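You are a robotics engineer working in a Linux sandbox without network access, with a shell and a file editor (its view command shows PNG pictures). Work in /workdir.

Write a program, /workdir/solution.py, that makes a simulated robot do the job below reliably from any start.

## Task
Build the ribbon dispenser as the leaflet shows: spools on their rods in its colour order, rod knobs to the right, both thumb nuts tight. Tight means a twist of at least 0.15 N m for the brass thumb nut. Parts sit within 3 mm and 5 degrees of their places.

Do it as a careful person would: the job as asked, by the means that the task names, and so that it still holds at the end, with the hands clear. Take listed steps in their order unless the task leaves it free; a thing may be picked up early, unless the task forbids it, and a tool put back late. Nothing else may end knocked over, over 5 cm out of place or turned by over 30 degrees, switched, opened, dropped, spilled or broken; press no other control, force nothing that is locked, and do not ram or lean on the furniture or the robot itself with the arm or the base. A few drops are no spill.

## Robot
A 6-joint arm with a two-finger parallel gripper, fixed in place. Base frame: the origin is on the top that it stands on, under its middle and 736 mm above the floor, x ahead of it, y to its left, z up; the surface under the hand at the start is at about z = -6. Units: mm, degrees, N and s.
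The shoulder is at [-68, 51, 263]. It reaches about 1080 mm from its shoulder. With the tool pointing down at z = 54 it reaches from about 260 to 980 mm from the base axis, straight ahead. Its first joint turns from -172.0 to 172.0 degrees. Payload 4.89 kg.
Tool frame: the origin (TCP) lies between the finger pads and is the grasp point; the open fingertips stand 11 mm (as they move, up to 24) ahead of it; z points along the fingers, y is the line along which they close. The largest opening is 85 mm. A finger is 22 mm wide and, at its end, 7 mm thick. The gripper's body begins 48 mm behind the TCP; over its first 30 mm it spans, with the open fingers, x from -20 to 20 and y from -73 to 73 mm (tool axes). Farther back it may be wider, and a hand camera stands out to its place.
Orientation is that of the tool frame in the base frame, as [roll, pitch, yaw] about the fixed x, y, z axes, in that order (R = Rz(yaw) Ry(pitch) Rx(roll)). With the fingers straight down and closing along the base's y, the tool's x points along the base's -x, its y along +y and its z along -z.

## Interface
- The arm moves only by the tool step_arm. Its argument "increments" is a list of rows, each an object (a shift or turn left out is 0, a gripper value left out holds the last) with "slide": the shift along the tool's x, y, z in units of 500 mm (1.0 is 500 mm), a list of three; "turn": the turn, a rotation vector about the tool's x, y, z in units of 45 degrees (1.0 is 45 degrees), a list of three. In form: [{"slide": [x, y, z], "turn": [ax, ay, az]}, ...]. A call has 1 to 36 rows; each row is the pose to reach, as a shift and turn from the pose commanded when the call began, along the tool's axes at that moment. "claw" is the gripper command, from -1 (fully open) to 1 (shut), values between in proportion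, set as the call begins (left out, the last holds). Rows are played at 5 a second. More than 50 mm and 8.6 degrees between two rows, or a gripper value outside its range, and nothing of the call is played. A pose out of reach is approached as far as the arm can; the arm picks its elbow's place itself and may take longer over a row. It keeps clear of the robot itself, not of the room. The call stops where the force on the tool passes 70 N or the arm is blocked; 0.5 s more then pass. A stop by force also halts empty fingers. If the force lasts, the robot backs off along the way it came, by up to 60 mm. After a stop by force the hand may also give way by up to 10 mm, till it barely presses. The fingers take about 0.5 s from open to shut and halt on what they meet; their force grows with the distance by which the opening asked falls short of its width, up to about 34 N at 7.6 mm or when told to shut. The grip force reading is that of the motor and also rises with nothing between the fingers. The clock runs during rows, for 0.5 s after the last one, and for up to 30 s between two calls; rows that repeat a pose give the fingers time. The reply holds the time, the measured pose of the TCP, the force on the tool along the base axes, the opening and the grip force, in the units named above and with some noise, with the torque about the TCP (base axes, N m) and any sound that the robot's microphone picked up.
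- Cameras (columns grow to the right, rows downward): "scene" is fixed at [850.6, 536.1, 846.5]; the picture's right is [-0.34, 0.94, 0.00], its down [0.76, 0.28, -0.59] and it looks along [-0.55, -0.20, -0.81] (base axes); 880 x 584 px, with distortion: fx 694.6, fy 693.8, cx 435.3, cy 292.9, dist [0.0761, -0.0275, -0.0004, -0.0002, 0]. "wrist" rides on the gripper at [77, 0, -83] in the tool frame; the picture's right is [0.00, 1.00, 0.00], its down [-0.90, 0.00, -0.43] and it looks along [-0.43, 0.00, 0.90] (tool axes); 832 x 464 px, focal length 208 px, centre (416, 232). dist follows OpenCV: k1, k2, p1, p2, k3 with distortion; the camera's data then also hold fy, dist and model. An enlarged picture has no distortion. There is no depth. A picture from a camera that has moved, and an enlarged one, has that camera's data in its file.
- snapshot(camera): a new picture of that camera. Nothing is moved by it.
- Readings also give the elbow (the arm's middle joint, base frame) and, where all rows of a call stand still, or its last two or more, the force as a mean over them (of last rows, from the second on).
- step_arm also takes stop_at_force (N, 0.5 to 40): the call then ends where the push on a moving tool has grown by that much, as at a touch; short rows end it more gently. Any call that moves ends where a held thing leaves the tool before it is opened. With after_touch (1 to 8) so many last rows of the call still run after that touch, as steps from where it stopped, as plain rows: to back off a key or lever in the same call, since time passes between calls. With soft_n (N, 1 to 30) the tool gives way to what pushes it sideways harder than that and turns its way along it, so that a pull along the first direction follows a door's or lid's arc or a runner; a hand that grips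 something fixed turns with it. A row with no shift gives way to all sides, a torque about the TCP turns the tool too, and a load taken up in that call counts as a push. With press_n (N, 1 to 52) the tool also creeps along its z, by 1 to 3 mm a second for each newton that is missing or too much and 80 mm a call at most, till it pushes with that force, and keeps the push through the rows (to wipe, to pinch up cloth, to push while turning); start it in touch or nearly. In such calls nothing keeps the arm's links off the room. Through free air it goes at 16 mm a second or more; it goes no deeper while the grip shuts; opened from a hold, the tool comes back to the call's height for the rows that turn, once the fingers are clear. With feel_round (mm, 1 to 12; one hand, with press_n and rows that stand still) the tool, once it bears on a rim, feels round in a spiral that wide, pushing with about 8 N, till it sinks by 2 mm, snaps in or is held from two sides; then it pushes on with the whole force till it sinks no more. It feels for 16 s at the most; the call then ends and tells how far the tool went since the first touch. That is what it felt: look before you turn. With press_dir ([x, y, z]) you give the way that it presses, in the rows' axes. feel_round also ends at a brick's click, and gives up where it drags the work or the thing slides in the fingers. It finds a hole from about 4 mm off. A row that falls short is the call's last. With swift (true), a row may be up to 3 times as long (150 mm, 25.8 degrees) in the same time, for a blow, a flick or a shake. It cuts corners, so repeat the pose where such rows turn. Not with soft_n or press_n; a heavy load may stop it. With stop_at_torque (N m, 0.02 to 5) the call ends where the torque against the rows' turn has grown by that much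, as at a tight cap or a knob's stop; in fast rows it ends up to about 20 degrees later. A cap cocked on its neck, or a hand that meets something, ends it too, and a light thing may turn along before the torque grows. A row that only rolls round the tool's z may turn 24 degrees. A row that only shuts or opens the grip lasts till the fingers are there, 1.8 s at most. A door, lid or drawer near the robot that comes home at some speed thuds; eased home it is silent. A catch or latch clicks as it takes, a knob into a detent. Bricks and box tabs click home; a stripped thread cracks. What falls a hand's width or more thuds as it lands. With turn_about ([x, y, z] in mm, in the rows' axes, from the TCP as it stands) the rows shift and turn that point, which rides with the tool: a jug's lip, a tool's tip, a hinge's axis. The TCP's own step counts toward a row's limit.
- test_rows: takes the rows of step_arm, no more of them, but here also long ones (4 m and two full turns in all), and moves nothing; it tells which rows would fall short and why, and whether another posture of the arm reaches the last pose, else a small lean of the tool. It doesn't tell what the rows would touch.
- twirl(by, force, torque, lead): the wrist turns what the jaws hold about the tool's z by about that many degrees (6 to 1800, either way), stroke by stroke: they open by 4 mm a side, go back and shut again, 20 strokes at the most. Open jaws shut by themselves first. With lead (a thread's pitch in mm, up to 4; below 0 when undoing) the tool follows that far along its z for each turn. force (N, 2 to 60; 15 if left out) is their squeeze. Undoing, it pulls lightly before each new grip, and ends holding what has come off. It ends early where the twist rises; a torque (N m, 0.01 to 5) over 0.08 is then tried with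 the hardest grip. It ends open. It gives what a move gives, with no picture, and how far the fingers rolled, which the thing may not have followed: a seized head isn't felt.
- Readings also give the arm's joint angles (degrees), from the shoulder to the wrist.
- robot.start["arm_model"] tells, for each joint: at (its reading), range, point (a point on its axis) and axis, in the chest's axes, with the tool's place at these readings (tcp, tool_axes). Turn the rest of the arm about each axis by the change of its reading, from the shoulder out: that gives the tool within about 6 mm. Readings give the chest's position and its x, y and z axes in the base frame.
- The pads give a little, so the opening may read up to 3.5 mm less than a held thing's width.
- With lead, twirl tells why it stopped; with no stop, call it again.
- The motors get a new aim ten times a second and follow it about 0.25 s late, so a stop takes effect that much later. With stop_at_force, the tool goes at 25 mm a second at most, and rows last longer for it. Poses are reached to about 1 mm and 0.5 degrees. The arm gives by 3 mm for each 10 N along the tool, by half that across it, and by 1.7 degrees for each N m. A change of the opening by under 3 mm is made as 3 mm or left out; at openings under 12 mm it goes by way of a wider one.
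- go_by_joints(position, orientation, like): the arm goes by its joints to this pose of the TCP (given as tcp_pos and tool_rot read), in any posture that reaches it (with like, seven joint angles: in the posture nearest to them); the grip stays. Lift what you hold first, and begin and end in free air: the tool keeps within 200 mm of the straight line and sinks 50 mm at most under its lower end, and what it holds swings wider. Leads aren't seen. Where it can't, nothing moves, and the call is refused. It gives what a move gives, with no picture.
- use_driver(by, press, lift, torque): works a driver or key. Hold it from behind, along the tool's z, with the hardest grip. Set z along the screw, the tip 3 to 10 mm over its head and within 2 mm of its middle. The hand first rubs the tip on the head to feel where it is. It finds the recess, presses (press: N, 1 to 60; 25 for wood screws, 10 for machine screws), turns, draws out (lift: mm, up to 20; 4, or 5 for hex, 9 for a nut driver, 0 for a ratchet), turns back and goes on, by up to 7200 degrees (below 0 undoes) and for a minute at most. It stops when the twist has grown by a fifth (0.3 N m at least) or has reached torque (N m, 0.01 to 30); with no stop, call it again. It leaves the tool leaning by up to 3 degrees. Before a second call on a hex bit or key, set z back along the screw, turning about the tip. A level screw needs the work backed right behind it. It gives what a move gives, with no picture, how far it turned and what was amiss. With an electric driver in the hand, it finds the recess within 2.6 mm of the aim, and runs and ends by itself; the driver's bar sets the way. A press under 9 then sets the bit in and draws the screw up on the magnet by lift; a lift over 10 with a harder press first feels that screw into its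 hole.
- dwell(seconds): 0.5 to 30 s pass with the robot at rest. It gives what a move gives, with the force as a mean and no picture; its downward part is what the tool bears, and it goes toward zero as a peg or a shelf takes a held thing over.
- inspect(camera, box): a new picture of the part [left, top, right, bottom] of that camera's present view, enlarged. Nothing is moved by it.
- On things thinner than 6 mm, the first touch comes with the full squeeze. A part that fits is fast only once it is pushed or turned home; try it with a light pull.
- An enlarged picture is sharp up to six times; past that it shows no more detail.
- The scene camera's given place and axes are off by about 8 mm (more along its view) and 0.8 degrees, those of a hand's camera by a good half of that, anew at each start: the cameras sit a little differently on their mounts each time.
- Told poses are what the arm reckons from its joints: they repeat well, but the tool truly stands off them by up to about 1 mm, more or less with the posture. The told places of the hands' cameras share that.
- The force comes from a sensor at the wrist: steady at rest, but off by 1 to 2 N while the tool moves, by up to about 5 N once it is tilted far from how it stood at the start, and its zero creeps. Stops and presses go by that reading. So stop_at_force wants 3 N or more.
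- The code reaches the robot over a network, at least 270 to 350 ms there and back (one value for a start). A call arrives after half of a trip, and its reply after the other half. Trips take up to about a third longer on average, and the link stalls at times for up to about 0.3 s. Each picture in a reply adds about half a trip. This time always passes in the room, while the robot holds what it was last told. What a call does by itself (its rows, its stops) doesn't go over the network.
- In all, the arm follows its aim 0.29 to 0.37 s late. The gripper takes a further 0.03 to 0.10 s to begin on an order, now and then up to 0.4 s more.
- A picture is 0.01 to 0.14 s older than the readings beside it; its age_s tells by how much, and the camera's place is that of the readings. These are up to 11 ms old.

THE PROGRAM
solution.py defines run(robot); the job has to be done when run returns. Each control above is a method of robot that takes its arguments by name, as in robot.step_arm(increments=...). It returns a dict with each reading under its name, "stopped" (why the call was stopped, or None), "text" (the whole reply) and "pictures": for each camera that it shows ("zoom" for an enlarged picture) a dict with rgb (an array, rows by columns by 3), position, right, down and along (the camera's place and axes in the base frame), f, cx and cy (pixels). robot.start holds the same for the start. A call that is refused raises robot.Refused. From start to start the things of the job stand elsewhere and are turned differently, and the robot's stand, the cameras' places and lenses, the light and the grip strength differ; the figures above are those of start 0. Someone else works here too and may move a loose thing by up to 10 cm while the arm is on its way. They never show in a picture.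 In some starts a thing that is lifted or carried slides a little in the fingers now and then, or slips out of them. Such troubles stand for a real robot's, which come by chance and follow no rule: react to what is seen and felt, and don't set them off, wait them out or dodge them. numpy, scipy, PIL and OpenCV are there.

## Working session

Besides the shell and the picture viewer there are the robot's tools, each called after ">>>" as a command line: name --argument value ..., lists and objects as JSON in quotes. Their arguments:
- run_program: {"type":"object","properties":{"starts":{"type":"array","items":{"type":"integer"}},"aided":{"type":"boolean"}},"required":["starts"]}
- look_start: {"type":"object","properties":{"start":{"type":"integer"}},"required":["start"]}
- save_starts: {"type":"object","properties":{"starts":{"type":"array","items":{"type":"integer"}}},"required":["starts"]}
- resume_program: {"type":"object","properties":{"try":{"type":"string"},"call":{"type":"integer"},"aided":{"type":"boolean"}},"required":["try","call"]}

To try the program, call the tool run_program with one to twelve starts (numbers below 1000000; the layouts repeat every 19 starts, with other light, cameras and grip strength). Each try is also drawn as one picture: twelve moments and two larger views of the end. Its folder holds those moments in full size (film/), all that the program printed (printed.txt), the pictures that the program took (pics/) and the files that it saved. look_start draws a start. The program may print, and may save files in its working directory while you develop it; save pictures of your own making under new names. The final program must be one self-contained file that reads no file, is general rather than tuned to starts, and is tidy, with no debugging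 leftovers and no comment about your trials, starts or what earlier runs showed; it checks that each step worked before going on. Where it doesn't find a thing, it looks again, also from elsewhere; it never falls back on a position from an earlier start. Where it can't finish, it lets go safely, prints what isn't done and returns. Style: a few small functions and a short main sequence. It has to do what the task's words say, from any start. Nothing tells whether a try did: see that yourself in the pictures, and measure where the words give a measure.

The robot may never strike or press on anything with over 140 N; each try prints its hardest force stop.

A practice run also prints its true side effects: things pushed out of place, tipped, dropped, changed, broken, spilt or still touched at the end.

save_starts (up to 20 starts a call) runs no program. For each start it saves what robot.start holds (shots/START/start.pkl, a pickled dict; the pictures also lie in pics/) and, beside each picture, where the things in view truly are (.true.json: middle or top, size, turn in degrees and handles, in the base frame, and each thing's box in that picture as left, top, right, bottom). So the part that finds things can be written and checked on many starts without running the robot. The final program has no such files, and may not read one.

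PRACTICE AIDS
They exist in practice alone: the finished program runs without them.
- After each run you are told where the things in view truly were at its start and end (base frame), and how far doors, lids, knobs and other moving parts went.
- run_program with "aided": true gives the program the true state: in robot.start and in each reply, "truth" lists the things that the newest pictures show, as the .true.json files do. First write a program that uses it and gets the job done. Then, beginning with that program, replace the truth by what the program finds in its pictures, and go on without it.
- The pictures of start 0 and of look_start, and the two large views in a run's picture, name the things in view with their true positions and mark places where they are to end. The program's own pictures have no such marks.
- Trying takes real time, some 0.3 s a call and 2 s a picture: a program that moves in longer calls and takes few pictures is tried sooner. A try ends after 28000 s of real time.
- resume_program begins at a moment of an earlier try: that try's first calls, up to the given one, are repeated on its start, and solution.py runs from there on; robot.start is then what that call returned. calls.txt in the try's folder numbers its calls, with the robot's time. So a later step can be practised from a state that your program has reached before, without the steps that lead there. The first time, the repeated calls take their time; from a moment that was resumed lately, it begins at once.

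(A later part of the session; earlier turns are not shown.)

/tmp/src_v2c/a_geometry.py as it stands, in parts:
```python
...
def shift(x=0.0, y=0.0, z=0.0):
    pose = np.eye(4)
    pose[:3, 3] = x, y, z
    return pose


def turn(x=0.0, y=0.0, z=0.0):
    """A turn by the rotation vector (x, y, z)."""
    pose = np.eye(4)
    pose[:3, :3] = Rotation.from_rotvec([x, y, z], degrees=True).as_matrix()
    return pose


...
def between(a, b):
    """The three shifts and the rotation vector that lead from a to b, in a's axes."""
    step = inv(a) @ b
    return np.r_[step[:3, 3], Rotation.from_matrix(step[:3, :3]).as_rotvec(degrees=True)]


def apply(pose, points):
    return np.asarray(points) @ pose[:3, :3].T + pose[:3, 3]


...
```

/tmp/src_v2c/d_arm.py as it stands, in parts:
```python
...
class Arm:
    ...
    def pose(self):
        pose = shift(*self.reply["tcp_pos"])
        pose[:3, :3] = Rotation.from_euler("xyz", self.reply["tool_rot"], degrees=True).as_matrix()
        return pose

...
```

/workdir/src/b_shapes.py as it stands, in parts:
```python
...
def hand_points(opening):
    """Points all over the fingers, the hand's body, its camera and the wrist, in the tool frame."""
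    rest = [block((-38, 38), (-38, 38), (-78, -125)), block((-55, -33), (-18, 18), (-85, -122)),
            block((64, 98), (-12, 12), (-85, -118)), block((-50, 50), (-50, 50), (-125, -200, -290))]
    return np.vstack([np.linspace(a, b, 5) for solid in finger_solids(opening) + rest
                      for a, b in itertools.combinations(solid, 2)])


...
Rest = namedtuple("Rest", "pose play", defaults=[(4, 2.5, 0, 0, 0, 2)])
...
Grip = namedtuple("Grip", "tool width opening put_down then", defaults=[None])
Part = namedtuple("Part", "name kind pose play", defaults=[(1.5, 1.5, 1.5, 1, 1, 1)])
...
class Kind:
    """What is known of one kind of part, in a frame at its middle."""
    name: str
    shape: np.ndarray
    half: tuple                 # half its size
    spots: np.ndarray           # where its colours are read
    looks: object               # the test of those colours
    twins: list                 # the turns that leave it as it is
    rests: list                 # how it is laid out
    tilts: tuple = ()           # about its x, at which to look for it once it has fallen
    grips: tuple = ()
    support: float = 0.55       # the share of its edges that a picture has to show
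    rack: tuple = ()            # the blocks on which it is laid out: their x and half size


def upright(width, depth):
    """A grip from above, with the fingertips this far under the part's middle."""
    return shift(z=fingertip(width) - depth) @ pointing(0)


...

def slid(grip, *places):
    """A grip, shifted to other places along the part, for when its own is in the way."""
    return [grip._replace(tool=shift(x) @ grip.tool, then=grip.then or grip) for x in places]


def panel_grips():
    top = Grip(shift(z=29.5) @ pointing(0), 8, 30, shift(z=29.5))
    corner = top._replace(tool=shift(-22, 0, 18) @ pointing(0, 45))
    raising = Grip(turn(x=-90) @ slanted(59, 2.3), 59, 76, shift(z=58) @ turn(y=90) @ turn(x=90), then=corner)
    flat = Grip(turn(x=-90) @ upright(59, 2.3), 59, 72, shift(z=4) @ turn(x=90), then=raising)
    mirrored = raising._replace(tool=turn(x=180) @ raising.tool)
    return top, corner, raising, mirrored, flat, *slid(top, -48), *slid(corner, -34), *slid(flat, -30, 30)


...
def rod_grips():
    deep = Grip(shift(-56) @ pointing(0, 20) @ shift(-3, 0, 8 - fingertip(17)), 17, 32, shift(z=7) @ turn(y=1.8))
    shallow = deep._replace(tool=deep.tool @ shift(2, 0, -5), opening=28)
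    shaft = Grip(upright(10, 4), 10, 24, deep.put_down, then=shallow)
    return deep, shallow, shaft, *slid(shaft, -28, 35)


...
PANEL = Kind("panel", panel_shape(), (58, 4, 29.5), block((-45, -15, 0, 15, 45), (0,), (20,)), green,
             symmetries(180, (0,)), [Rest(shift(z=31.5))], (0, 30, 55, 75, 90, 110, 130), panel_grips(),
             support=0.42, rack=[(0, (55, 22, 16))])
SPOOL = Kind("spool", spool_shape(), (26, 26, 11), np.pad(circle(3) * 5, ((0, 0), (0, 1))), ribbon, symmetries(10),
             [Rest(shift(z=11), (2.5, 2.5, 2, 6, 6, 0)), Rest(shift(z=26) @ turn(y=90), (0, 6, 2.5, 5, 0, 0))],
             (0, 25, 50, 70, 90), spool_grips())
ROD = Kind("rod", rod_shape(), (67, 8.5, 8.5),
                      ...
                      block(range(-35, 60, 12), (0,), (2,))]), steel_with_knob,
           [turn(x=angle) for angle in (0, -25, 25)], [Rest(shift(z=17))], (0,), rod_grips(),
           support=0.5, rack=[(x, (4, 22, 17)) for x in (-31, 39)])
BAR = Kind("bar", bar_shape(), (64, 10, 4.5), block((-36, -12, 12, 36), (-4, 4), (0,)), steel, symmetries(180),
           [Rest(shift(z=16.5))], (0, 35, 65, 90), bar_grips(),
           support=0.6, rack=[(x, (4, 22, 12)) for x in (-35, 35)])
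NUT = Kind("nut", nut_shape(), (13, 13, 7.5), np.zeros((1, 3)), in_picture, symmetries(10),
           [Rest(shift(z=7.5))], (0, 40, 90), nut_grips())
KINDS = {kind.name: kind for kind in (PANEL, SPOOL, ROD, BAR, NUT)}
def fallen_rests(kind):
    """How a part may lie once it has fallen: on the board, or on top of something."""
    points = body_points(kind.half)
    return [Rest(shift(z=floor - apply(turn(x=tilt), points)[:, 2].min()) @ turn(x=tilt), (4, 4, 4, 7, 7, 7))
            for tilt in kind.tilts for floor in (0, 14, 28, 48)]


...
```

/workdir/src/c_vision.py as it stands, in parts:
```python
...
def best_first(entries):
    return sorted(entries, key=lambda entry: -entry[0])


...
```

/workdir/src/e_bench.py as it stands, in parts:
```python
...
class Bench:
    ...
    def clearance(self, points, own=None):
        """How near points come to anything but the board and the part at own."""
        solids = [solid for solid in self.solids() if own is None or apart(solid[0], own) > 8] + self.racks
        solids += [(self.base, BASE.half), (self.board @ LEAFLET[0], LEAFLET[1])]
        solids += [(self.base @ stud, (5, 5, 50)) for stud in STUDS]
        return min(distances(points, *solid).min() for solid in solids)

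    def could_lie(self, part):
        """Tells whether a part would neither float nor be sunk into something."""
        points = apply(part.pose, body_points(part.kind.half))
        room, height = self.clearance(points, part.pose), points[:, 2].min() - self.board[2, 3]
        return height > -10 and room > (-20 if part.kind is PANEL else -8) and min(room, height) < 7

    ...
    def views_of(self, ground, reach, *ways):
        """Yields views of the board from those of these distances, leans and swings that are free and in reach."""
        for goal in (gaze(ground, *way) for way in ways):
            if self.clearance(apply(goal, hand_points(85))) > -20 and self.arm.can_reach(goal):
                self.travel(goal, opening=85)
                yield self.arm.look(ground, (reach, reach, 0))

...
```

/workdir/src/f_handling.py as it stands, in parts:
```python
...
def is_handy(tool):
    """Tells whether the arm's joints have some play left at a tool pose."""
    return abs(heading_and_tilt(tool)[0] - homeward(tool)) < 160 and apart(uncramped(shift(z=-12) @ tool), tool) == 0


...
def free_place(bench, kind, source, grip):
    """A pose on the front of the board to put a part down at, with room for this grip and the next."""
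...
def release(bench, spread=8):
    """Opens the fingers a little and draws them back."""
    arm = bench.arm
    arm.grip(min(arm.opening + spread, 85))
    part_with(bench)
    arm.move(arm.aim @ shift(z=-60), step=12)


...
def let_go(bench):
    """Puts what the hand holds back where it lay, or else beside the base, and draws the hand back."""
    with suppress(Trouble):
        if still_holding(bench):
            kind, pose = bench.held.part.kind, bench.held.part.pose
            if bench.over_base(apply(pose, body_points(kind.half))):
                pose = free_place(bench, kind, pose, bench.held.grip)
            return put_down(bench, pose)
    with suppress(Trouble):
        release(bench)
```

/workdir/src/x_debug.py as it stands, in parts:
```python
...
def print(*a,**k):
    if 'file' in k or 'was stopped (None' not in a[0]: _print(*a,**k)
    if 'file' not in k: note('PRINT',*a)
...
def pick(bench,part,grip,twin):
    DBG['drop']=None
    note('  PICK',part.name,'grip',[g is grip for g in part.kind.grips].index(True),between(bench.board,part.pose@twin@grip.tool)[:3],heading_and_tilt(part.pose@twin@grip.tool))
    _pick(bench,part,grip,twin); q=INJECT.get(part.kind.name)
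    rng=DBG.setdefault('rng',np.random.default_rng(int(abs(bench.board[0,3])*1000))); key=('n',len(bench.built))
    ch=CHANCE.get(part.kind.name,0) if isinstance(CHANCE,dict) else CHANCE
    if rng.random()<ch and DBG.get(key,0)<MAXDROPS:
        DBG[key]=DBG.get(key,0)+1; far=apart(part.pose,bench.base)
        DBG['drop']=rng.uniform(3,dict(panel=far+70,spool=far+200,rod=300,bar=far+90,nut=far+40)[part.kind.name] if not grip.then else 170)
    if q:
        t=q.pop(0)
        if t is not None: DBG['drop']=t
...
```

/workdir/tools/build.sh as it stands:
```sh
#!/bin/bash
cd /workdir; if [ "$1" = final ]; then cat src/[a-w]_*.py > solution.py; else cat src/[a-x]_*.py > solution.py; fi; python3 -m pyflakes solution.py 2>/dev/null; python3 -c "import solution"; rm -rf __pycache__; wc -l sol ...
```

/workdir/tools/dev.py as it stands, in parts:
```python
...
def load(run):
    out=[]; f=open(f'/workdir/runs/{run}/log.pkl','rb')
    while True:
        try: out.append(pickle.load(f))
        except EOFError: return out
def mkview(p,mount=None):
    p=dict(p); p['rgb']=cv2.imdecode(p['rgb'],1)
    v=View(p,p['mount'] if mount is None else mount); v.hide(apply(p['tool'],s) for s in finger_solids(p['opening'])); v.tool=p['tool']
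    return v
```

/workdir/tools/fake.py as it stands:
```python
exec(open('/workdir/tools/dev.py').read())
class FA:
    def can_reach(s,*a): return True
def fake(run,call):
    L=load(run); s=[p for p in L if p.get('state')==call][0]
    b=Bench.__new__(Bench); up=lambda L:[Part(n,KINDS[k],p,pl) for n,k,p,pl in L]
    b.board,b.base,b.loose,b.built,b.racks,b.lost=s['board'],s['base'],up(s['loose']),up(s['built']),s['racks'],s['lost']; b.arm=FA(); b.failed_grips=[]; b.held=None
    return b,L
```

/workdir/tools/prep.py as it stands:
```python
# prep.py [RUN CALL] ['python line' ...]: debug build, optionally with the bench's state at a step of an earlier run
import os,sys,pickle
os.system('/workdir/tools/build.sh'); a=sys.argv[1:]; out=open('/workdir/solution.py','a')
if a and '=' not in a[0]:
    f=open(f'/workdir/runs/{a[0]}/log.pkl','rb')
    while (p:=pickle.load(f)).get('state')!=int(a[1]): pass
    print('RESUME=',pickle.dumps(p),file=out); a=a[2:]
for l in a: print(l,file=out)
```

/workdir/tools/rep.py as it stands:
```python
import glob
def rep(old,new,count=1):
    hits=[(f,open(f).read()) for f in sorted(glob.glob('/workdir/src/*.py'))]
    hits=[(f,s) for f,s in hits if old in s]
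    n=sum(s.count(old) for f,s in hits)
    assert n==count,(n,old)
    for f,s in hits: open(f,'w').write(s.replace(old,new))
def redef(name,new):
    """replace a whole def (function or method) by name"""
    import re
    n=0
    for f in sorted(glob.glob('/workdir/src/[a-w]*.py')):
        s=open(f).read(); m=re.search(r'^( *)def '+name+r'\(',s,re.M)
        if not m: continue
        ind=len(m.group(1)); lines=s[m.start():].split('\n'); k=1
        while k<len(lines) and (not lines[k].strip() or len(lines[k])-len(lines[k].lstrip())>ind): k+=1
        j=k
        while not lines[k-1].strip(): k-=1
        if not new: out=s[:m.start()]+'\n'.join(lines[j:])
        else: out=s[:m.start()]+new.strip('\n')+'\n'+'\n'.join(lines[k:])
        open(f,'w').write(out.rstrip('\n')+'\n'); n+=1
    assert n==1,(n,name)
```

>>> run_program --starts '[2,4,9,11]' --aided true

```text
start 2: the program ran to its end; ended at 1853 s after 773 calls; force stops 0; side effects: none; picture: runs/034_start2/film.png
truly, at the start (base frame, mm): green side panel middle [134.0, 360.0, 36.0], turned 43.0 degrees; green side panel middle [174.0, 397.0, 36.0], turned 43.0 degrees; spool rod middle [391.0, 588.0, 22.0], turned -137.0 degrees; spool rod middle [431.0, 626.0, 22.0], turned -137.0 degrees; pink ribbon spool middle [194.0, 252.0, 16.0], turned 43.0 degrees; red ribbon spool middle [543.0, 558.0, 16.0], turned 43.0 degrees; yellow ribbon spool middle [503.0, 417.0, 16.0], turned 154.0 degrees; teal ribbon spool middle [294.0, 173.0, 16.0], turned -9.0 degrees; purple ribbon spool middle [474.0, 494.0, 16.0], turned 43.0 degrees; blue ribbon spool middle [275.0, 291.0, 16.0], turned 18.0 degrees; guide bar middle [469.0, 667.0, 21.0], turned 133.0 degrees; brass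 thumb nut middle [372.0, 333.0, 12.0], turned -105.0 degrees; brass thumb nut middle [443.0, 333.0, 12.0], turned -145.0 degrees; cream work board middle [338.0, 434.0, 10.0], turned 43.0 degrees; dispenser base middle [321.0, 453.0, 30.0], turned 43.0 degrees
truly, at the end (base frame, mm): green side panel middle [279.0, 437.0, 42.0], turned 43.0 degrees; green side panel middle [337.0, 492.0, 43.0], turned 43.0 degrees; spool rod middle [360.0, 545.0, 37.0], turned -57.0 degrees; spool rod middle [432.0, 625.0, 22.0], turned -137.0 degrees; pink ribbon spool middle [194.0, 251.0, 16.0], turned 43.0 degrees; red ribbon spool middle [543.0, 558.0, 16.0], turned 43.0 degrees; yellow ribbon spool middle [503.0, 417.0, 16.0], turned 154.0 degrees; teal ribbon spool middle [269.0, 469.0, 52.0], turned -47.0 degrees; purple ribbon spool middle [285.0, 484.0, 52.0], turned 133.0 degrees; blue ribbon spool middle [301.0, 499.0, 52.0], turned -47.0 degrees; guide bar middle [469.0, 667.0, 21.0], turned 133.0 degrees; brass thumb nut middle [372.0, 333.0, 12.0], turned -105.0 degrees; brass thumb nut middle [442.0, 332.0, 12.0], turned -145.0 degrees; dispenser base middle [320.0, 452.0, 30.0], turned 43.0 degrees; cream work board middle [337.0, 434.0, 10.0], turned 43.0 degrees; leaflet middle [174.0, 695.0, 131.0], turned 42.0 degrees
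teal spool: the part is not where it was.
rod of the teal spool's row: the part is not in the fingers.
rod of the teal spool's row: the part is not to be found.
rod of the teal spool's row: the spool does not sit at its place.
rod of the teal spool's row: the rod catches.
rod of the teal spool's row: the spool does not sit at its place.
rod of the teal spool's row: the rod catches.
rod of the teal spool's row: the spool does not sit at its place.
rod of the teal spool's row: the rod catches.
Not done: blue spool, rod of the teal spool's row, pink spool, red spool, yellow spool, rod of the pink spool's row, guide bar, left nut, right nut

start 4: the program ran to its end; ended at 453 s after 160 calls; force stops 0; side effects: none; picture: runs/034_start4/film.png
truly, at the start (base frame, mm): green side panel middle [55.0, 375.0, 31.0], turned 52.0 degrees; green side panel middle [89.0, 418.0, 31.0], turned 52.0 degrees; spool rod middle [276.0, 639.0, 16.0], turned -128.0 degrees; spool rod middle [310.0, 683.0, 16.0], turned -128.0 degrees; pink ribbon spool middle [131.0, 277.0, 11.0], turned 52.0 degrees; red ribbon spool middle [431.0, 632.0, 11.0], turned 52.0 degrees; yellow ribbon spool middle [421.0, 475.0, 11.0], turned 63.0 degrees; teal ribbon spool middle [285.0, 259.0, 11.0], turned -129.0 degrees; purple ribbon spool middle [372.0, 558.0, 11.0], turned 52.0 degrees; blue ribbon spool middle [205.0, 320.0, 11.0], turned -41.0 degrees; guide bar middle [341.0, 729.0, 16.0], turned 142.0 degrees; brass thumb nut middle [309.0, 328.0, 7.0], turned -55.0 degrees; brass thumb nut middle [315.0, 389.0, 7.0], turned 172.0 degrees; cream work board middle [246.0, 479.0, 5.0], turned 52.0 degrees; dispenser base middle [226.0, 495.0, 25.0], turned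 52.0 degrees
truly, at the end (base frame, mm): green side panel middle [114.0, 431.0, 17.0], turned -128.0 degrees; green side panel middle [238.0, 537.0, 37.0], turned 52.0 degrees; spool rod middle [276.0, 639.0, 16.0], turned -128.0 degrees; spool rod middle [310.0, 683.0, 16.0], turned -128.0 degrees; pink ribbon spool middle [131.0, 277.0, 11.0], turned 52.0 degrees; red ribbon spool middle [431.0, 632.0, 11.0], turned 52.0 degrees; yellow ribbon spool middle [421.0, 475.0, 11.0], turned 63.0 degrees; teal ribbon spool middle [285.0, 259.0, 11.0], turned -129.0 degrees; purple ribbon spool middle [372.0, 558.0, 11.0], turned 52.0 degrees; blue ribbon spool middle [205.0, 320.0, 11.0], turned -41.0 degrees; guide bar middle [341.0, 729.0, 16.0], turned 142.0 degrees; brass thumb nut middle [309.0, 328.0, 7.0], turned -55.0 degrees; brass thumb nut middle [315.0, 389.0, 7.0], turned 172.0 degrees; dispenser base middle [226.0, 495.0, 25.0], turned 52.0 degrees; cream work board middle [246.0, 479.0, 5.0], turned 52.0 degrees; leaflet middle [-64.0, 556.0, 126.0], turned 54.0 degrees
left panel: there is no room for the hand.
left panel: there is no room for the hand.
left panel: there is no room for the hand.
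left panel: there is no room for the hand.
left panel: there is no room for the hand.
left panel: there is no room for the hand.
left panel: there is no room for the hand.
Not done: left panel, teal spool, purple spool, blue spool, rod of the teal spool's row, pink spool, red spool, yellow spool, rod of the pink spool's row, guide bar, left nut, right nut

start 9: the program ran to its end; ended at 2510 s after 1036 calls; force stops 0; side effects: none; picture: runs/034_start9/film.png
truly, at the start (base frame, mm): green side panel middle [66.0, 375.0, 28.0], turned 52.0 degrees; green side panel middle [100.0, 418.0, 28.0], turned 52.0 degrees; spool rod middle [286.0, 639.0, 14.0], turned -128.0 degrees; spool rod middle [320.0, 682.0, 14.0], turned -128.0 degrees; pink ribbon spool middle [141.0, 277.0, 8.0], turned 52.0 degrees; red ribbon spool middle [441.0, 632.0, 8.0], turned 52.0 degrees; yellow ribbon spool middle [446.0, 501.0, 8.0], turned 52.0 degrees; teal ribbon spool middle [299.0, 242.0, 6.0], turned -171.0 degrees; purple ribbon spool middle [382.0, 557.0, 8.0], turned 52.0 degrees; blue ribbon spool middle [176.0, 343.0, 8.0], turned 128.0 degrees; guide bar middle [352.0, 728.0, 13.0], turned 142.0 degrees; brass thumb nut middle [312.0, 398.0, 4.0], turned -21.0 degrees; brass thumb nut middle [376.0, 429.0, 4.0], turned 52.0 degrees; dispenser base middle [237.0, 494.0, 22.0], turned 52.0 degrees; cream work board middle [256.0, 479.0, 2.0], turned 52.0 degrees
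truly, at the end (base frame, mm): green side panel middle [198.0, 473.0, 34.0], turned 52.0 degrees; green side panel middle [248.0, 537.0, 34.0], turned 51.0 degrees; spool rod middle [201.0, 526.0, 50.0], turned -38.0 degrees; spool rod middle [302.0, 549.0, 32.0], turned -59.0 degrees; pink ribbon spool middle [232.0, 466.0, 44.0], turned 142.0 degrees; red ribbon spool middle [245.0, 483.0, 45.0], turned 142.0 degrees; yellow ribbon spool middle [352.0, 532.0, 23.0], turned 142.0 degrees; teal ribbon spool middle [184.0, 505.0, 48.0], turned -38.0 degrees; purple ribbon spool middle [198.0, 522.0, 48.0], turned -38.0 degrees; blue ribbon spool middle [212.0, 540.0, 48.0], turned 142.0 degrees; guide bar middle [352.0, 728.0, 13.0], turned 142.0 degrees; brass thumb nut middle [312.0, 398.0, 4.0], turned -21.0 degrees; brass thumb nut middle [376.0, 429.0, 4.0], turned 52.0 degrees; dispenser base middle [237.0, 494.0, 22.0], turned 52.0 degrees; cream work board middle [256.0, 479.0, 2.0], turned 52.0 degrees; leaflet middle [32.0, 692.0, 123.0], turned 47.0 degrees
rod of the pink spool's row: the part is not in the fingers.
rod of the pink spool's row: the part is not to be found.
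rod of the pink spool's row: the part is not to be found.
rod of the pink spool's row: the spool does not sit at its place.
yellow spool: a move was stopped (stopped in row 7: the force on the tool changed by as much as was asked; the commanded pose now lies on the row's line, as far along as the tool got).
yellow spool: a move was stopped (stopped in row 8: the force on the tool changed by as much as was asked; the commanded pose now lies on the row's line, as far along as the tool got).
yellow spool: a move was stopped (stopped in row 8: the force on the tool changed by as much as was asked; the commanded pose now lies on the row's line, as far along as the tool got).
yellow spool: a move was stopped (stopped in row 7: the force on the tool changed by as much as was asked; the commanded pose now lies on the row's line, as far along as the tool got).
yellow spool: a move was stopped (stopped in row 7: the force on the tool changed by as much as was asked; the commanded pose now lies on the row's line, as far along as the tool got).
yellow spool: a move was stopped (stopped in row 8: the force on the tool changed by as much as was asked; the commanded pose now lies on the row's line, as far along as the tool got).
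yellow spool: a move was stopped (stopped in row 8: the force on the tool changed by as much as was asked; the commanded pose now lies on the row's line, as far along as the tool got).
Not done: yellow spool, rod of the pink spool's row, guide bar, left nut, right nut

start 11: the program ran to its end; ended at 1615 s after 677 calls; force stops 0; side effects: none; picture: runs/034_start11/film.png
truly, at the start (base frame, mm): green side panel middle [76.0, 364.0, 36.0], turned 49.0 degrees; green side panel middle [113.0, 405.0, 36.0], turned 49.0 degrees; spool rod middle [311.0, 615.0, 22.0], turned -131.0 degrees; spool rod middle [347.0, 657.0, 22.0], turned -131.0 degrees; pink ribbon spool middle [146.0, 262.0, 16.0], turned 49.0 degrees; red ribbon spool middle [465.0, 600.0, 16.0], turned 49.0 degrees; yellow ribbon spool middle [463.0, 469.0, 16.0], turned 49.0 degrees; teal ribbon spool middle [327.0, 290.0, 16.0], turned 119.0 degrees; purple ribbon spool middle [403.0, 529.0, 16.0], turned 49.0 degrees; blue ribbon spool middle [202.0, 332.0, 16.0], turned 49.0 degrees; guide bar middle [381.0, 701.0, 21.0], turned 139.0 degrees; brass thumb nut middle [360.0, 378.0, 12.0], turned 1.0 degrees; brass thumb nut middle [381.0, 430.0, 12.0], turned -155.0 degrees; dispenser base middle [254.0, 474.0, 30.0], turned 49.0 degrees; cream work board middle [272.0, 457.0, 10.0], turned 49.0 degrees
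truly, at the end (base frame, mm): green side panel middle [214.0, 454.0, 42.0], turned 49.0 degrees; green side panel middle [267.0, 515.0, 42.0], turned 49.0 degrees; spool rod middle [287.0, 574.0, 36.0], turned -111.0 degrees; spool rod middle [348.0, 657.0, 22.0], turned -131.0 degrees; pink ribbon spool middle [146.0, 261.0, 16.0], turned 49.0 degrees; red ribbon spool middle [465.0, 600.0, 16.0], turned 49.0 degrees; yellow ribbon spool middle [463.0, 469.0, 16.0], turned 49.0 degrees; teal ribbon spool middle [201.0, 486.0, 52.0], turned 139.0 degrees; purple ribbon spool middle [219.0, 505.0, 52.0], turned -41.0 degrees; blue ribbon spool middle [233.0, 522.0, 52.0], turned 139.0 degrees; guide bar middle [381.0, 701.0, 21.0], turned 139.0 degrees; brass thumb nut middle [360.0, 378.0, 12.0], turned 1.0 degrees; brass thumb nut middle [381.0, 430.0, 12.0], turned -155.0 degrees; dispenser base middle [253.0, 473.0, 30.0], turned 49.0 degrees; cream work board middle [272.0, 457.0, 10.0], turned 49.0 degrees; leaflet middle [-7.0, 604.0, 131.0], turned 43.0 degrees
rod of the teal spool's row: the part is not in the fingers.
rod of the teal spool's row: a pose is out of reach.
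rod of the teal spool's row: a pose is out of reach.
rod of the teal spool's row: the spool does not sit at its place.
rod of the teal spool's row: the rod catches.
rod of the teal spool's row: the spool does not sit at its place.
rod of the teal spool's row: the rod catches.
rod of the teal spool's row: the spool does not sit at its place.
Not done: rod of the teal spool's row, pink spool, red spool, yellow spool, rod of the pink spool's row, guide bar, left nut, right nut
```

```bash
cd /workdir; for r in 2 4 9 11; do echo "== $r"; grep -n "INJECT\|PRINT\|EXAMINE\|PICK.*\(rod\|bar\|nut\)" runs/034_start$r/debug.txt | cut -c1-140 | grep -v "rod None\|stopped (None" | head -16; done
```

```text
== 2
62:PRINT teal spool: the part is not where it was.
71:  EXAMINE v23 teal [-237. -125.   11.] h-53 [0. 0. 1.] true [-236. -125.   11.]t0
183:  PICK rod grip 0 [144.1 -13.3  31.1] [130.4  15.2  13.    0. ]
200:INJECT rod [80.2 46.4 60. ]
202:PRINT rod of the teal spool's row: the part is not in the fingers.
288:PRINT rod of the teal spool's row: the part is not to be found.
298:  EXAMINE v110 rod [199.  51.  17.] h90 [-0. -0.  1.] true [82. 47. 35.]t64 [199.  51.  17.]t90
303:PRINT rod of the teal spool's row: the spool does not sit at its place.
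312:  EXAMINE v117 blue [24. 47. 60.] h180 [-1.   0.  -0.1] true [25. 47. 60.]t81
338:  EXAMINE v126 rod [199.  51.  17.] h90 [-0. -0.  1.] true [97. 40. 32.]t68 [199.  51.  17.]t90
343:  PICK rod grip 0 [199.2 -13.3  31.3] [133.2  14.4  13.5   0. ]
386:PRINT rod of the teal spool's row: the rod catches.
401:  EXAMINE v138 rod [199.  51.  17.] h90 [-0. -0.  1.] true [94. 40. 32.]t67 [199.  51.  17.]t90
406:PRINT rod of the teal spool's row: the spool does not sit at its place.
415:  EXAMINE v145 blue [18. 47. 48.] h0 [-1.  0.  0.] true [18. 46. 47.]t90
441:  EXAMINE v154 rod [199.  51.  16.] h90 [ 0. -0.  1.] true [96. 40. 32.]t68 [199.  51.  17.]t90
== 4
48:INJECT panel [-160.5   47.3   58.9]
59:  EXAMINE v18 panel [-120.   48.   18.] h90 [ 0.   0.9 -0.5] true [-119.   48.   18.]t119 [41. 17. 38.]t0
60:PRINT left panel: there is no room for the hand.
69:  EXAMINE v22 panel [-120.   48.   18.] h90 [ 0.   0.9 -0.5] true [-119.   48.   18.]t119 [41. 17. 38.]t0
70:PRINT left panel: there is no room for the hand.
79:  EXAMINE v26 panel [-120.   48.   17.] h90 [ 0.   0.9 -0.5] true [-119.   48.   18.]t119 [41. 17. 38.]t0
80:PRINT left panel: there is no room for the hand.
89:  EXAMINE v30 panel [-120.   48.   18.] h90 [ 0.   0.9 -0.5] true [-119.   48.   18.]t119 [41. 17. 38.]t0
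90:PRINT left panel: there is no room for the hand.
99:  EXAMINE v34 panel [-120.   48.   18.] h90 [ 0.   0.9 -0.5] true [-119.   48.   18.]t119 [41. 17. 38.]t0
100:PRINT left panel: there is no room for the hand.
109:  EXAMINE v38 panel [-120.   48.   18.] h90 [-0.   0.9 -0.5] true [-119.   48.   18.]t119 [41. 17. 38.]t0
110:PRINT left panel: there is no room for the hand.
119:  EXAMINE v42 panel [-120.   48.   18.] h90 [ 0.   0.9 -0.5] true [-119.   48.   18.]t119 [41. 17. 38.]t0
120:PRINT left panel: there is no room for the hand.
127:PRINT Not done: left panel, teal spool, purple spool, blue spool, rod of the teal spool's row, pink spool, red spool, yellow spool, rod 
== 9
27:INJECT panel [26.1 19.9 65.3]
38:  EXAMINE v12 panel [62. 18. 26.] h90 [-0.  1. -0.] true [-199.   61.   31.]t0 [63. 17. 27.]t94
75:  EXAMINE v24 panel [-200.   61.   31.] h90 [0. 0. 1.] true [-199.   61.   31.]t0 [41. 16. 37.]t0
206:  PICK rod grip 0 [144.1 -13.8  31.1] [138.8  13.2  15.    0. ]
216:INJECT rod [120.6  50.1  69.8]
227:  EXAMINE v64 rod [125.  49.  19.] h173 [ 0.1 -0.   1. ] true [126.  49.  18.]t81 [199.  51.  17.]t90
229:  PICK rod grip 2 [127.9  48.3  38.6] [225.2  -5.9   5.9   0. ]
243:  PICK rod grip 1 [164.9 -45.1  28.5] [276.8 -18.1  -2.2  -0. ]
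390:  EXAMINE v109 rod [199.  50.  17.] h90 [-0. -0.  1.] true [ 3. 48. 53.]t90 [199.  51.  17.]t90
395:  PICK rod grip 0 [199.4 -13.8  31.9] [141.7  12.1  15.4   0. ]
413:INJECT rod [ 76.1 -13.2  59.3]
415:PRINT rod of the pink spool's row: the part is not in the fingers.
482:PRINT rod of the pink spool's row: the part is not to be found.
549:PRINT rod of the pink spool's row: the part is not to be found.
599:  EXAMINE v222 rod [115.  47.  52.] h0 [-0.  0.  1.] true [ 4. 47. 53.]t90 [ 78. -13.  36.]t63
604:PRINT rod of the pink spool's row: the spool does not sit at its place.
== 11
27:INJECT panel [-45.8  37.3  62.2]
38:  EXAMINE v12 panel [-16.  35.  29.] h91 [0. 1. 0.] true [-200.   61.   32.]t0 [-17.  36.  30.]t90
79:  EXAMINE v24 panel [-200.   60.   31.] h90 [-0.  0.  1.] true [-200.   61.   32.]t0 [40. 17. 38.]t0
210:  PICK rod grip 0 [144.6 -13.5  31.1] [135.8  13.9  14.3   0. ]
230:INJECT rod [74.3 46.3 59.1]
232:PRINT rod of the teal spool's row: the part is not in the fingers.
266:PRINT rod of the teal spool's row: a pose is out of reach.
304:PRINT rod of the teal spool's row: a pose is out of reach.
314:  EXAMINE v107 rod [199.  50.  17.] h90 [-0. -0.  1.] true [76. 47. 38.]t63 [199.  52.  18.]t90
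319:PRINT rod of the teal spool's row: the spool does not sit at its place.
328:  EXAMINE v114 blue [25. 46. 62.] h180 [-1.   0.   0.2] true [24. 47. 63.]t77
354:  EXAMINE v123 rod [199.  51.  17.] h90 [-0.  0.  1.] true [95. 41. 33.]t67 [199.  52.  18.]t90
359:  PICK rod grip 0 [199.3 -13.7  31.3] [138.6  13.1  14.8   0. ]
402:PRINT rod of the teal spool's row: the rod catches.
417:  EXAMINE v135 rod [199.  49.  17.] h90 [-0.  0.  1.] true [95. 43. 33.]t68 [199.  50.  18.]t90
422:PRINT rod of the teal spool's row: the spool does not sit at its place.
```

```bash
cd /workdir && for f in runs/0[123]*/debug.txt; do grep -n "^    #.*left the tool" $f | while IFS=: read n rest; do if ! sed -n "$((n-2)),${n}p" $f | grep -q INJECT; then echo "$f"; head -$n $f | grep "grip<pick" | tail -1 | cut -c1-100; echo "$rest" | cut -c1-130; fi; done; done 2>/dev/null | head -40; sed -n 255,268p runs/034_start11/debug.txt | cut -c1-220
```

```text
runs/019_start12/debug.txt
    #65 t122 grip<pick [-199.9   59.5   61.3] F [ 0.1 -0.4  0.7] Tz 0.0 op 8.0 
    #67 t124 pick<fit_panel [-200.1   59.4  100.9] F [ 0.1  0.1 -0.2] Tz -0.02 op 0.0 STOP stopped in row 5: the held thing left t
runs/019_start12/debug.txt
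    #164 t305 grip<pick [142.2 -69.6  40.5] F [-0.1 -0.5  0.4] Tz 0.02 op 50.8 
    #166 t308 pick<fit_spool [141.7 -69.8  80.5] F [ 0.   0.  -0.3] Tz 0.0 op 8.4 STOP stopped in row 5: the held thing left the t
runs/019_start16/debug.txt
    #168 t318 grip<pick [-135.2  -98.5   25.4] F [-1.1 -0.3  0.6] Tz -0.09 op 51.2 
    #173 t328 travel<carry [-140.4 -103.6  111.4] F [-1.2 -0.3  0.8] Tz -0.1 op 0.0 STOP heard: thud stopped in row 6: the held th
runs/019_start16/debug.txt
    #264 t504 grip<pick [-229.7  -67.6   26.1] F [-0.4 -0.   0.3] Tz -0.02 op 52.0 
    #268 t512 travel<carry [-170.9  -82.2  139.7] F [-1.7 -0.2  0.4] Tz -0.15 op 0.0 STOP heard: thud stopped in row 22: the held 
runs/019_start8/debug.txt
    #248 t463 grip<pick [-230.2  -66.9   25.8] F [-1.1  0.8 -1.1] Tz -0.12 op 52.1 
    #252 t468 travel<carry [-210.5  -65.9  140.2] F [-1.3  0.  -0.8] Tz -0.13 op 0.0 STOP heard: thud stopped in row 10: the held 
runs/022_start12/debug.txt
    #170 t332 grip<pick [-140.8  -62.2   25.6] F [-0.7  0.2  0.4] Tz -0.09 op 50.8 
    #174 t338 travel<carry [-147.6  -60.1  149.8] F [-0.2 -0.7 -0.3] Tz 0.09 op 0.0 STOP heard: thud stopped in row 20: the held t
runs/022_start12/debug.txt
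    #195 t381 grip<pick [-109.8  -68.9   39.8] F [-1.1 -0.2 -0.8] Tz -0.02 op 51.2 
    #198 t384 carry<fit_spool [-100.8  -71.4   87.7] F [-1.1 -0.1 -0.4] Tz -0.01 op 0.0 STOP stopped in row 6: the held thing left
runs/033_start0/debug.txt
    #399 t846 grip<pick [-141.2  -54.5   40.7] F [ 0.2 -0.8 -0.4] Tz 0.01 op 51.2 
    #402 t850 carry<fit_spool [-49.2 -92.8 100.9] F [ 0.  -0.3 -1.1] Tz 0.01 op 0.0 STOP stopped in row 12: the held thing left th
runs/033_start10/debug.txt
    #398 t863 grip<pick [-162.1 -150.8   40.4] F [-0.4  0.   0.6] Tz 0.01 op 51.3 
    #401 t868 carry<fit_spool [ -35.4 -119.    75.8] F [ 3.3 -3.  12. ] Tz -0.06 op 0.0 STOP stopped in row 14: the held thing lef
runs/033_start10/debug.txt
    #650 t1388 grip<pick [153.2 -79.4  25.7] F [-0.7  0.7  1.4] Tz 0.01 op 20.0 
    #653 t1391 carry<fit_bar [ 120.6 -124.5   64.9] F [-0.6  0.3 -0.5] Tz 0.01 op 0.0 STOP stopped in row 8: the held thing left t
    #292 t699 travel<views_of [  90.4 -112.5  241.1] F [ 0.3 -0.9  1.2] Tz -0.02 op 85.3 
  SURVEY v77 nut[  52 -124] nut[  -1 -143] yellow[ 134 -160]
    #295 t706 travel<views_of [  46.1 -106.5  164.1] F [ 0.6 -0.8  0.8] Tz 0.01 op 85.3 
    #298 t710 travel<views_of [  97.4 -113.4  135.6] F [-0.5 -1.4  1.5] Tz -0.04 op 85.3 
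    #301 t716 travel<views_of [ -13.  -194.8  112.6] F [ 2.7 -1.4  0.3] Tz 0.25 op 85.3 
  EXAMINE v78 rod None true [76. 47. 38.]t63 [199.  52.  18.]t90
    #304 t734 travel<views_of [281.4 -29.6 241.8] F [ 0.2 -0.6  1.4] Tz -0.03 op 85.3 
  SURVEY v81 bar[255  54] red[236 -76] rod[200  50] nut[  53 -125] yellow[ 136 -160]
    #307 t740 travel<views_of [236.2 -29.8 163.9] F [ 0.9 -0.7  0. ] Tz 0.02 op 85.3 
    #310 t744 travel<views_of [287.4 -29.8 135.8] F [ 0.2 -1.3  2.3] Tz -0.04 op 85.3 
    #313 t747 travel<views_of [286.9 -29.9 142.4] F [ 0.3 -0.9  1.7] Tz -0.03 op 85.3  out of reach, approached as far as the arm can: row 1 (row 1: joint 3 at its end (1 is at the shoulder); short by 8.0 mm and 0.0 degr
PRINT rod of the teal spool's row: a pose is out of reach.
    #314 t748 grip<release [286.9 -29.9 142.5] F [ 0.4 -1.2  1.5] Tz -0.06 op 85.3 
    #315 t749 release<let_go [286.8 -29.8 145.4] F [ 0.1 -1.3  1.5] Tz -0.06 op 85.3  out of reach, approached as far as the arm can: row 1 (row 1: joint 3 at its end (1 is at the shoulder); short by 7.0 mm and 0.0 degre
```

```bash
cd /workdir && python3 - <<'E'
exec(open('tools/rep.py').read())
rep("    tilts: tuple = ()           # about its x, at which to look for it once it has fallen","    tilts: tuple = ()           # at which to look for it once it has fallen")
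rep('''def slid(grip''','''def tilts(axis, *angles):
    return [turn(**{axis: angle}) for angle in angles]


def slid(grip''')
rep('(0, 30, 55, 75, 90, 110, 130), panel_grips(),\n             support','tilts("x", 0, 30, 55, 75, 90, 110, 130),\n             panel_grips(), support')
rep('(0, 25, 50, 70, 90), spool','tilts("x", 0, 25, 50, 70, 90), spool')
rep('[turn(x=angle) for angle in (0, -25, 25)], [Rest(shift(z=17))], (0,), rod_grips()','tilts("x", 0, -25, 25), [Rest(shift(z=17))], tilts("y", 0, 12, -12, -25), rod_grips()')
rep('(0, 35, 65, 90), bar','tilts("x", 0, 35, 65, 90), bar')
rep('(0, 40, 90), nut','tilts("x", 0, 40, 90), nut')
rep('apply(turn(x=tilt), points)[:, 2].min()) @ turn(x=tilt)','apply(tilt, points)[:, 2].min()) @ tilt')
rep('''    return top, corner, raising, mirrored, flat, *slid(top, -48), *slid(corner, -34), *slid(flat, -30, 30)''','''    askew = [Grip(turn(x=-tilt) @ upright(55, 15), 55, 65, shift(z=18) @ turn(x=tilt), then=raising) for tilt in (62, 118)]
    return top, corner, raising, mirrored, flat, *askew, *slid(top, -48), *slid(corner, -34), *slid(flat, -30, 30)''')
rep('''    return deep, shallow, shaft,''','''    steep = deep._replace(tool=shift(-54) @ upright(17, 3), opening=28)
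    return deep, shallow, steep, shaft,''')
rep('(-20 if part.kind is PANEL else -8)','(-20 if part.kind is PANEL else -12)')
rep('and self.arm.can_reach(goal):','and self.arm.can_reach(shift(z=40) @ goal, goal):')
rep('''    with suppress(Trouble):
        release(bench)''','''    with suppress(Trouble):
        if bench.arm.opening < 80:
            release(bench)''')
rep("dict(panel=far+70,spool=far+200,rod=300,bar=far+90,nut=far+40)","dict(panel=far+20,spool=far+100,rod=170,bar=far+90,nut=far+40)")
E
grep STEP runs/034_start{11,4}/debug.txt | cut -c1-70 | head -14; grep -m4 STEP runs/034_start4/debug.txt
```

```text
runs/034_start11/debug.txt:STEP get_bearings 0 call None
runs/034_start11/debug.txt:STEP fit_panel 40.5 0 call 22
runs/034_start11/debug.txt:STEP fit_panel 40.5 0 call 38
runs/034_start11/debug.txt:STEP fit_panel -40.5 1 call 84
runs/034_start11/debug.txt:STEP fit_spool teal 47 2 call 113
runs/034_start11/debug.txt:STEP fit_spool purple 47 3 call 149
runs/034_start11/debug.txt:STEP fit_spool blue 47 4 call 187
runs/034_start11/debug.txt:STEP fit_rod 47 5 call 226
runs/034_start11/debug.txt:STEP fit_rod 47 5 call 253
runs/034_start11/debug.txt:STEP fit_rod 47 5 call 315
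runs/034_start11/debug.txt:STEP fit_rod 47 5 call 386
runs/034_start11/debug.txt:STEP fit_spool blue 47 4 call 405
runs/034_start11/debug.txt:STEP fit_rod 47 5 call 434
runs/034_start11/debug.txt:STEP fit_rod 47 5 call 502
STEP get_bearings 0 call None
STEP fit_panel 40.5 0 call 22
STEP fit_panel -40.5 1 call 42
STEP fit_panel -40.5 1 call 59
```

```bash
cd /workdir && python3 tools/prep.py 034_start11 253 "CHANCE=dict(bar=1,nut=1)" "MAXDROPS=2" "INJECT=dict(rod=[None,60])"
```

```text
1560 solution.py
```

>>> resume_program --try "034_start11" --call 253 --aided true

```text
start 11: the program ran to its end; ended at 2148 s after 684 calls; force stops 0; side effects: none; picture: runs/035_start11/film.png
truly, at the start (base frame, mm): green side panel middle [76.0, 364.0, 36.0], turned 49.0 degrees; green side panel middle [113.0, 405.0, 36.0], turned 49.0 degrees; spool rod middle [311.0, 615.0, 22.0], turned -131.0 degrees; spool rod middle [347.0, 657.0, 22.0], turned -131.0 degrees; pink ribbon spool middle [146.0, 262.0, 16.0], turned 49.0 degrees; red ribbon spool middle [465.0, 600.0, 16.0], turned 49.0 degrees; yellow ribbon spool middle [463.0, 469.0, 16.0], turned 49.0 degrees; teal ribbon spool middle [327.0, 290.0, 16.0], turned 119.0 degrees; purple ribbon spool middle [403.0, 529.0, 16.0], turned 49.0 degrees; blue ribbon spool middle [202.0, 332.0, 16.0], turned 49.0 degrees; guide bar middle [381.0, 701.0, 21.0], turned 139.0 degrees; brass thumb nut middle [360.0, 378.0, 12.0], turned 1.0 degrees; brass thumb nut middle [381.0, 430.0, 12.0], turned -155.0 degrees; dispenser base middle [254.0, 474.0, 30.0], turned 49.0 degrees; cream work board middle [272.0, 457.0, 10.0], turned 49.0 degrees
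truly, at the end (base frame, mm): green side panel middle [214.0, 454.0, 42.0], turned 48.0 degrees; green side panel middle [269.0, 514.0, 42.0], turned 48.0 degrees; spool rod middle [223.0, 508.0, 58.0], turned -42.0 degrees; spool rod middle [267.0, 468.0, 58.0], turned -42.0 degrees; pink ribbon spool middle [249.0, 448.0, 56.0], turned 138.0 degrees; red ribbon spool middle [264.0, 464.0, 56.0], turned 138.0 degrees; yellow ribbon spool middle [279.0, 481.0, 56.0], turned 138.0 degrees; teal ribbon spool middle [204.0, 488.0, 56.0], turned 138.0 degrees; purple ribbon spool middle [219.0, 505.0, 56.0], turned -42.0 degrees; blue ribbon spool middle [234.0, 521.0, 56.0], turned -42.0 degrees; guide bar middle [307.0, 426.0, 39.0], turned -131.0 degrees; brass thumb nut middle [273.0, 389.0, 51.0], turned 125.0 degrees; brass thumb nut middle [340.0, 463.0, 51.0], turned -116.0 degrees; dispenser base middle [255.0, 473.0, 30.0], turned 48.0 degrees; cream work board middle [273.0, 457.0, 10.0], turned 49.0 degrees; leaflet middle [-7.0, 604.0, 131.0], turned 43.0 degrees
rod of the teal spool's row: the spool does not sit at its place.
The dispenser is built.
```

```bash
cd /workdir && python3 tools/prep.py 034_start4 59 "CHANCE=dict(rod=1,bar=1,nut=1)" "MAXDROPS=1"
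```

```text
1560 solution.py
```

>>> resume_program --try "034_start4" --call 59 --aided true

```text
start 4: the program ran to its end; ended at 461 s after 100 calls; force stops 0; side effects: none; picture: runs/036_start4/film.png
truly, at the start (base frame, mm): green side panel middle [55.0, 375.0, 31.0], turned 52.0 degrees; green side panel middle [89.0, 418.0, 31.0], turned 52.0 degrees; spool rod middle [276.0, 639.0, 16.0], turned -128.0 degrees; spool rod middle [310.0, 683.0, 16.0], turned -128.0 degrees; pink ribbon spool middle [131.0, 277.0, 11.0], turned 52.0 degrees; red ribbon spool middle [431.0, 632.0, 11.0], turned 52.0 degrees; yellow ribbon spool middle [421.0, 475.0, 11.0], turned 63.0 degrees; teal ribbon spool middle [285.0, 259.0, 11.0], turned -129.0 degrees; purple ribbon spool middle [372.0, 558.0, 11.0], turned 52.0 degrees; blue ribbon spool middle [205.0, 320.0, 11.0], turned -41.0 degrees; guide bar middle [341.0, 729.0, 16.0], turned 142.0 degrees; brass thumb nut middle [309.0, 328.0, 7.0], turned -55.0 degrees; brass thumb nut middle [315.0, 389.0, 7.0], turned 172.0 degrees; cream work board middle [246.0, 479.0, 5.0], turned 52.0 degrees; dispenser base middle [226.0, 495.0, 25.0], turned 52.0 degrees
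truly, at the end (base frame, mm): green side panel middle [114.0, 431.0, 17.0], turned -128.0 degrees; green side panel middle [238.0, 537.0, 37.0], turned 52.0 degrees; spool rod middle [276.0, 639.0, 16.0], turned -128.0 degrees; spool rod middle [310.0, 683.0, 16.0], turned -128.0 degrees; pink ribbon spool middle [131.0, 277.0, 11.0], turned 52.0 degrees; red ribbon spool middle [431.0, 632.0, 11.0], turned 52.0 degrees; yellow ribbon spool middle [421.0, 475.0, 11.0], turned 63.0 degrees; teal ribbon spool middle [285.0, 259.0, 11.0], turned -129.0 degrees; purple ribbon spool middle [372.0, 558.0, 11.0], turned 52.0 degrees; blue ribbon spool middle [205.0, 320.0, 11.0], turned -41.0 degrees; guide bar middle [341.0, 729.0, 16.0], turned 142.0 degrees; brass thumb nut middle [309.0, 328.0, 7.0], turned -55.0 degrees; brass thumb nut middle [315.0, 389.0, 7.0], turned 172.0 degrees; dispenser base middle [226.0, 495.0, 25.0], turned 52.0 degrees; cream work board middle [246.0, 479.0, 5.0], turned 52.0 degrees; leaflet middle [-64.0, 556.0, 126.0], turned 54.0 degrees
left panel: there is no room for the hand.
left panel: there is no room for the hand.
left panel: there is no room for the hand.
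left panel: there is no room for the hand.
left panel: there is no room for the hand.
left panel: there is no room for the hand.
left panel: there is no room for the hand.
left panel: there is no room for the hand.
Not done: left panel, teal spool, purple spool, blue spool, rod of the teal spool's row, pink spool, red spool, yellow spool, rod of the pink spool's row, guide bar, left nut, right nut
```

```bash
cd /workdir; cat > tools/tr.sh <<'E'
#!/bin/bash
for r in "$@"; do echo "== $r"; grep -n "INJECT\|PRINT\|EXAMINE\|PICK.*\(rod\|bar\|nut\|panel\)" $r/debug.txt | sed 's/\(PICK.*grip [0-9]*\).*/\1/' | tr -s ' ' | cut -c1-130 | grep -v "stopped (None" | awk '/ None true/{n++; if(n>2) next} !/ None true/{n=0} {print}' | head -${N:-40}; done
E
chmod +x tools/tr.sh; tools/tr.sh runs/03[56]*
```

```text
== runs/035_start11
7: EXAMINE v1 rod [76. 46. 37.] h-180 [ 0.5 -0. 0.9] true [76. 47. 38.]t63 [199. 52. 18.]t90
8: PICK rod grip 3
22: PICK rod grip 1
30:INJECT rod [166.6 -77.7 31.9]
41: EXAMINE v10 rod [168. -78. 6.] h145 [-0. 0. 1.] true [167. -78. 8.]t92 [199. 52. 18.]t90
46:PRINT rod of the teal spool's row: the spool does not sit at its place.
53: EXAMINE v17 blue [86. 40. 26.] h0 [-0.7 0. 0.7] true [86. 40. 27.]t135
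95: EXAMINE v29 rod [168. -78. 6.] h145 [-0. -0. 1.] true [167. -78. 8.]t92 [199. 52. 18.]t90
97: PICK rod grip 3
111: PICK rod grip 1
271: EXAMINE v77 rod [199. 51. 17.] h90 [-0. -0. 1.] true [ 4. 48. 54.]t90 [199. 52. 18.]t90
276: PICK rod grip 0
322: PICK bar grip 0
333:INJECT bar [ 107.9 -123.2 46.3]
344: EXAMINE v101 bar [ 109. -120. 13.] h-0 [-0.1 0. 1. ] true [ 109. -120. 14.]t8
345: PICK bar grip 0
353:INJECT bar [ 112.2 -122. 32.1]
364: EXAMINE v107 bar [ 112. -124. 12.] h0 [-0.1 0. 1. ] true [ 112. -124. 14.]t8
365: PICK bar grip 0
389: PICK nut grip 0
397:INJECT nut [ -20.1 -115.7 41.8]
408: EXAMINE v120 nut [ -20. -115. 8.] h-72 [0. 0. 1.] true [ -20. -115. 8.]t0 [ 51. -124. 8.]t0
409: PICK nut grip 0
418:INJECT nut [ -31.4 -100.7 47.8]
429: EXAMINE v126 nut [ -25. -124. 7.] h118 [0. 0. 1.] true [ -26. -123. 8.]t180 [ 51. -124. 8.]t0
430: PICK nut grip 0
496: EXAMINE v135 nut [ 51. -125. 8.] h-77 [0. 0. 1.] true [-50. -69. 47.]t180 [ 51. -124. 8.]t0
497: PICK nut grip 0
506:INJECT nut [ 48.9 -78.5 76.8]
517: EXAMINE v141 nut [ 49. -115. 7.] h159 [0. 0. 1.] true [-50. -69. 47.]t180 [ 49. -114. 8.]t180
518: PICK nut grip 0
527:INJECT nut [ 48.6 -114.9 16.6]
538: EXAMINE v147 nut [ 49. -115. 7.] h111 [0. 0. 1.] true [-50. -69. 47.]t180 [ 49. -114. 8.]t180
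539: PICK nut grip 0
629:PRINT The dispenser is built.
== runs/036_start4
7: EXAMINE v1 panel [-120. 48. 18.] h90 [ 0. 0.9 -0.5] true [-119. 48. 18.]t119 [41. 17. 38.]t0
8:PRINT left panel: there is no room for the hand.
15: EXAMINE v5 panel [-120. 48. 18.] h90 [ 0. 0.9 -0.5] true [-119. 48. 18.]t119 [41. 17. 38.]t0
16:PRINT left panel: there is no room for the hand.
23: EXAMINE v9 panel [-120. 48. 18.] h90 [ 0. 0.9 -0.5] true [-119. 48. 18.]t119 [41. 17. 38.]t0
24:PRINT left panel: there is no room for the hand.
31: EXAMINE v13 panel [-120. 48. 18.] h90 [ 0. 0.9 -0.5] true [-119. 48. 18.]t119 [41. 17. 38.]t0
32:PRINT left panel: there is no room for the hand.
39: EXAMINE v17 panel [-120. 48. 17.] h90 [ 0. 0.9 -0.5] true [-119. 48. 18.]t119 [41. 17. 38.]t0
40:PRINT left panel: there is no room for the hand.
47: EXAMINE v21 panel [-120. 48. 18.] h90 [ 0. 0.9 -0.5] true [-119. 48. 18.]t119 [41. 17. 38.]t0
48:PRINT left panel: there is no room for the hand.
55: EXAMINE v25 panel [-120. 48. 18.] h90 [ 0. 0.9 -0.5] true [-119. 48. 18.]t119 [41. 17. 38.]t0
56:PRINT left panel: there is no room for the hand.
63: EXAMINE v29 panel [-120. 48. 17.] h90 [ 0. 0.9 -0.5] true [-119. 48. 18.]t119 [41. 17. 38.]t0
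64:PRINT left panel: there is no room for the hand.
69:PRINT Not done: left panel, teal spool, purple spool, blue spool, rod of the teal spool's row, pink spool, red spool, yellow sp
```

```bash
cd /workdir && cat > tools/room.py <<'E'
exec(open('/workdir/tools/fake.py').read())
L=load(sys.argv[1]); call=[p['state'] for p in L if 'state' in p][int(sys.argv[3]) if len(sys.argv)>3 else -2]
b,L=fake(sys.argv[1],call); name=sys.argv[2]; kind=KINDS.get(name,SPOOL)
P=[p for p in L if 'rgb' in p]; b.overview=mkview(P[0])
part=Part(name,kind,b.lost[name]); Wf=inv(b.board); print(between(b.board,part.pose))
for i,grip in enumerate(kind.grips):
    hand = np.vstack([hand_points(grip.opening), hand_points(grip.width + 2)]); out=[]
    for twin in kind.twins:
        tool=part.pose@twin@grip.tool; pts=apply(tool,hand)
        if tool[2,2]<-.4 and is_handy(tool): out.append((b.clearance(pts,part.pose).round(1),(pts[:,2].min()-b.board[2,3]).round(1),tool[2,2].round(2),twin))
    for r,h,z,twin in best_first(out)[:2]:
        try: f=between(b.board,free_place(b,kind,part.pose@twin,grip))[:2] if grip.then else ''
        except Trouble: f='no place'
        print(i,'room',r,'height',h,'z',z,f)
E
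python3 tools/room.py 036_start4 panel
```

```text
[-119.78   47.91   17.84   90.69   89.84   54.35]
2 room -19.4 height -3.3 z -0.6 [   0. -150.]
3 room -105.8 height -3.1 z -0.63 [   0. -150.]
4 room -8.9 height -2.4 z -0.88 [ 300. -150.]
5 room -21.6 height -23.3 z -0.55 [ 200. -150.]
6 room -12.5 height 2.5 z -1.0 [ 300. -150.]
9 room -8.9 height -3.0 z -0.88 [ 200. -150.]
10 room -8.8 height -1.7 z -0.88 [ 300. -150.]
```

```bash
cd /workdir && python3 - <<'E'
exec(open('tools/rep.py').read())
rep('''    askew = [Grip(turn(x=-tilt) @ upright(55, 15), 55, 65, shift(z=18) @ turn(x=tilt), then=raising) for tilt in (62, 118)]''',
'''    askew = [Grip(turn(x=-tilt) @ upright(57, rise), 57, 67, shift(z=rise + 3) @ turn(x=tilt), then=raising)
             for tilt, rise in ((76, 8), (104, 8), (62, 15), (118, 15))]''')
E
python3 tools/room.py 036_start4 panel;  python3 tools/prep.py 034_start4 59 "CHANCE=dict(rod=1,bar=1,nut=1)" "MAXDROPS=1"
```

```text
[-119.78   47.91   17.84   90.69   89.84   54.35]
2 room -19.4 height -3.3 z -0.6 [   0. -150.]
3 room -105.8 height -3.1 z -0.63 [   0. -150.]
4 room -8.9 height -2.4 z -0.88 [ 300. -150.]
5 room -21.7 height -14.4 z -0.73 [ 200. -150.]
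6 room -4.1 height 0.8 z -0.97 [ 300. -150.]
7 room -21.3 height -24.1 z -0.55 [ 200. -150.]
8 room -12.5 height 2.5 z -1.0 [ 300. -150.]
11 room -8.9 height -3.0 z -0.88 [ 200. -150.]
12 room -8.8 height -1.7 z -0.88 [ 300. -150.]
1561 solution.py
```

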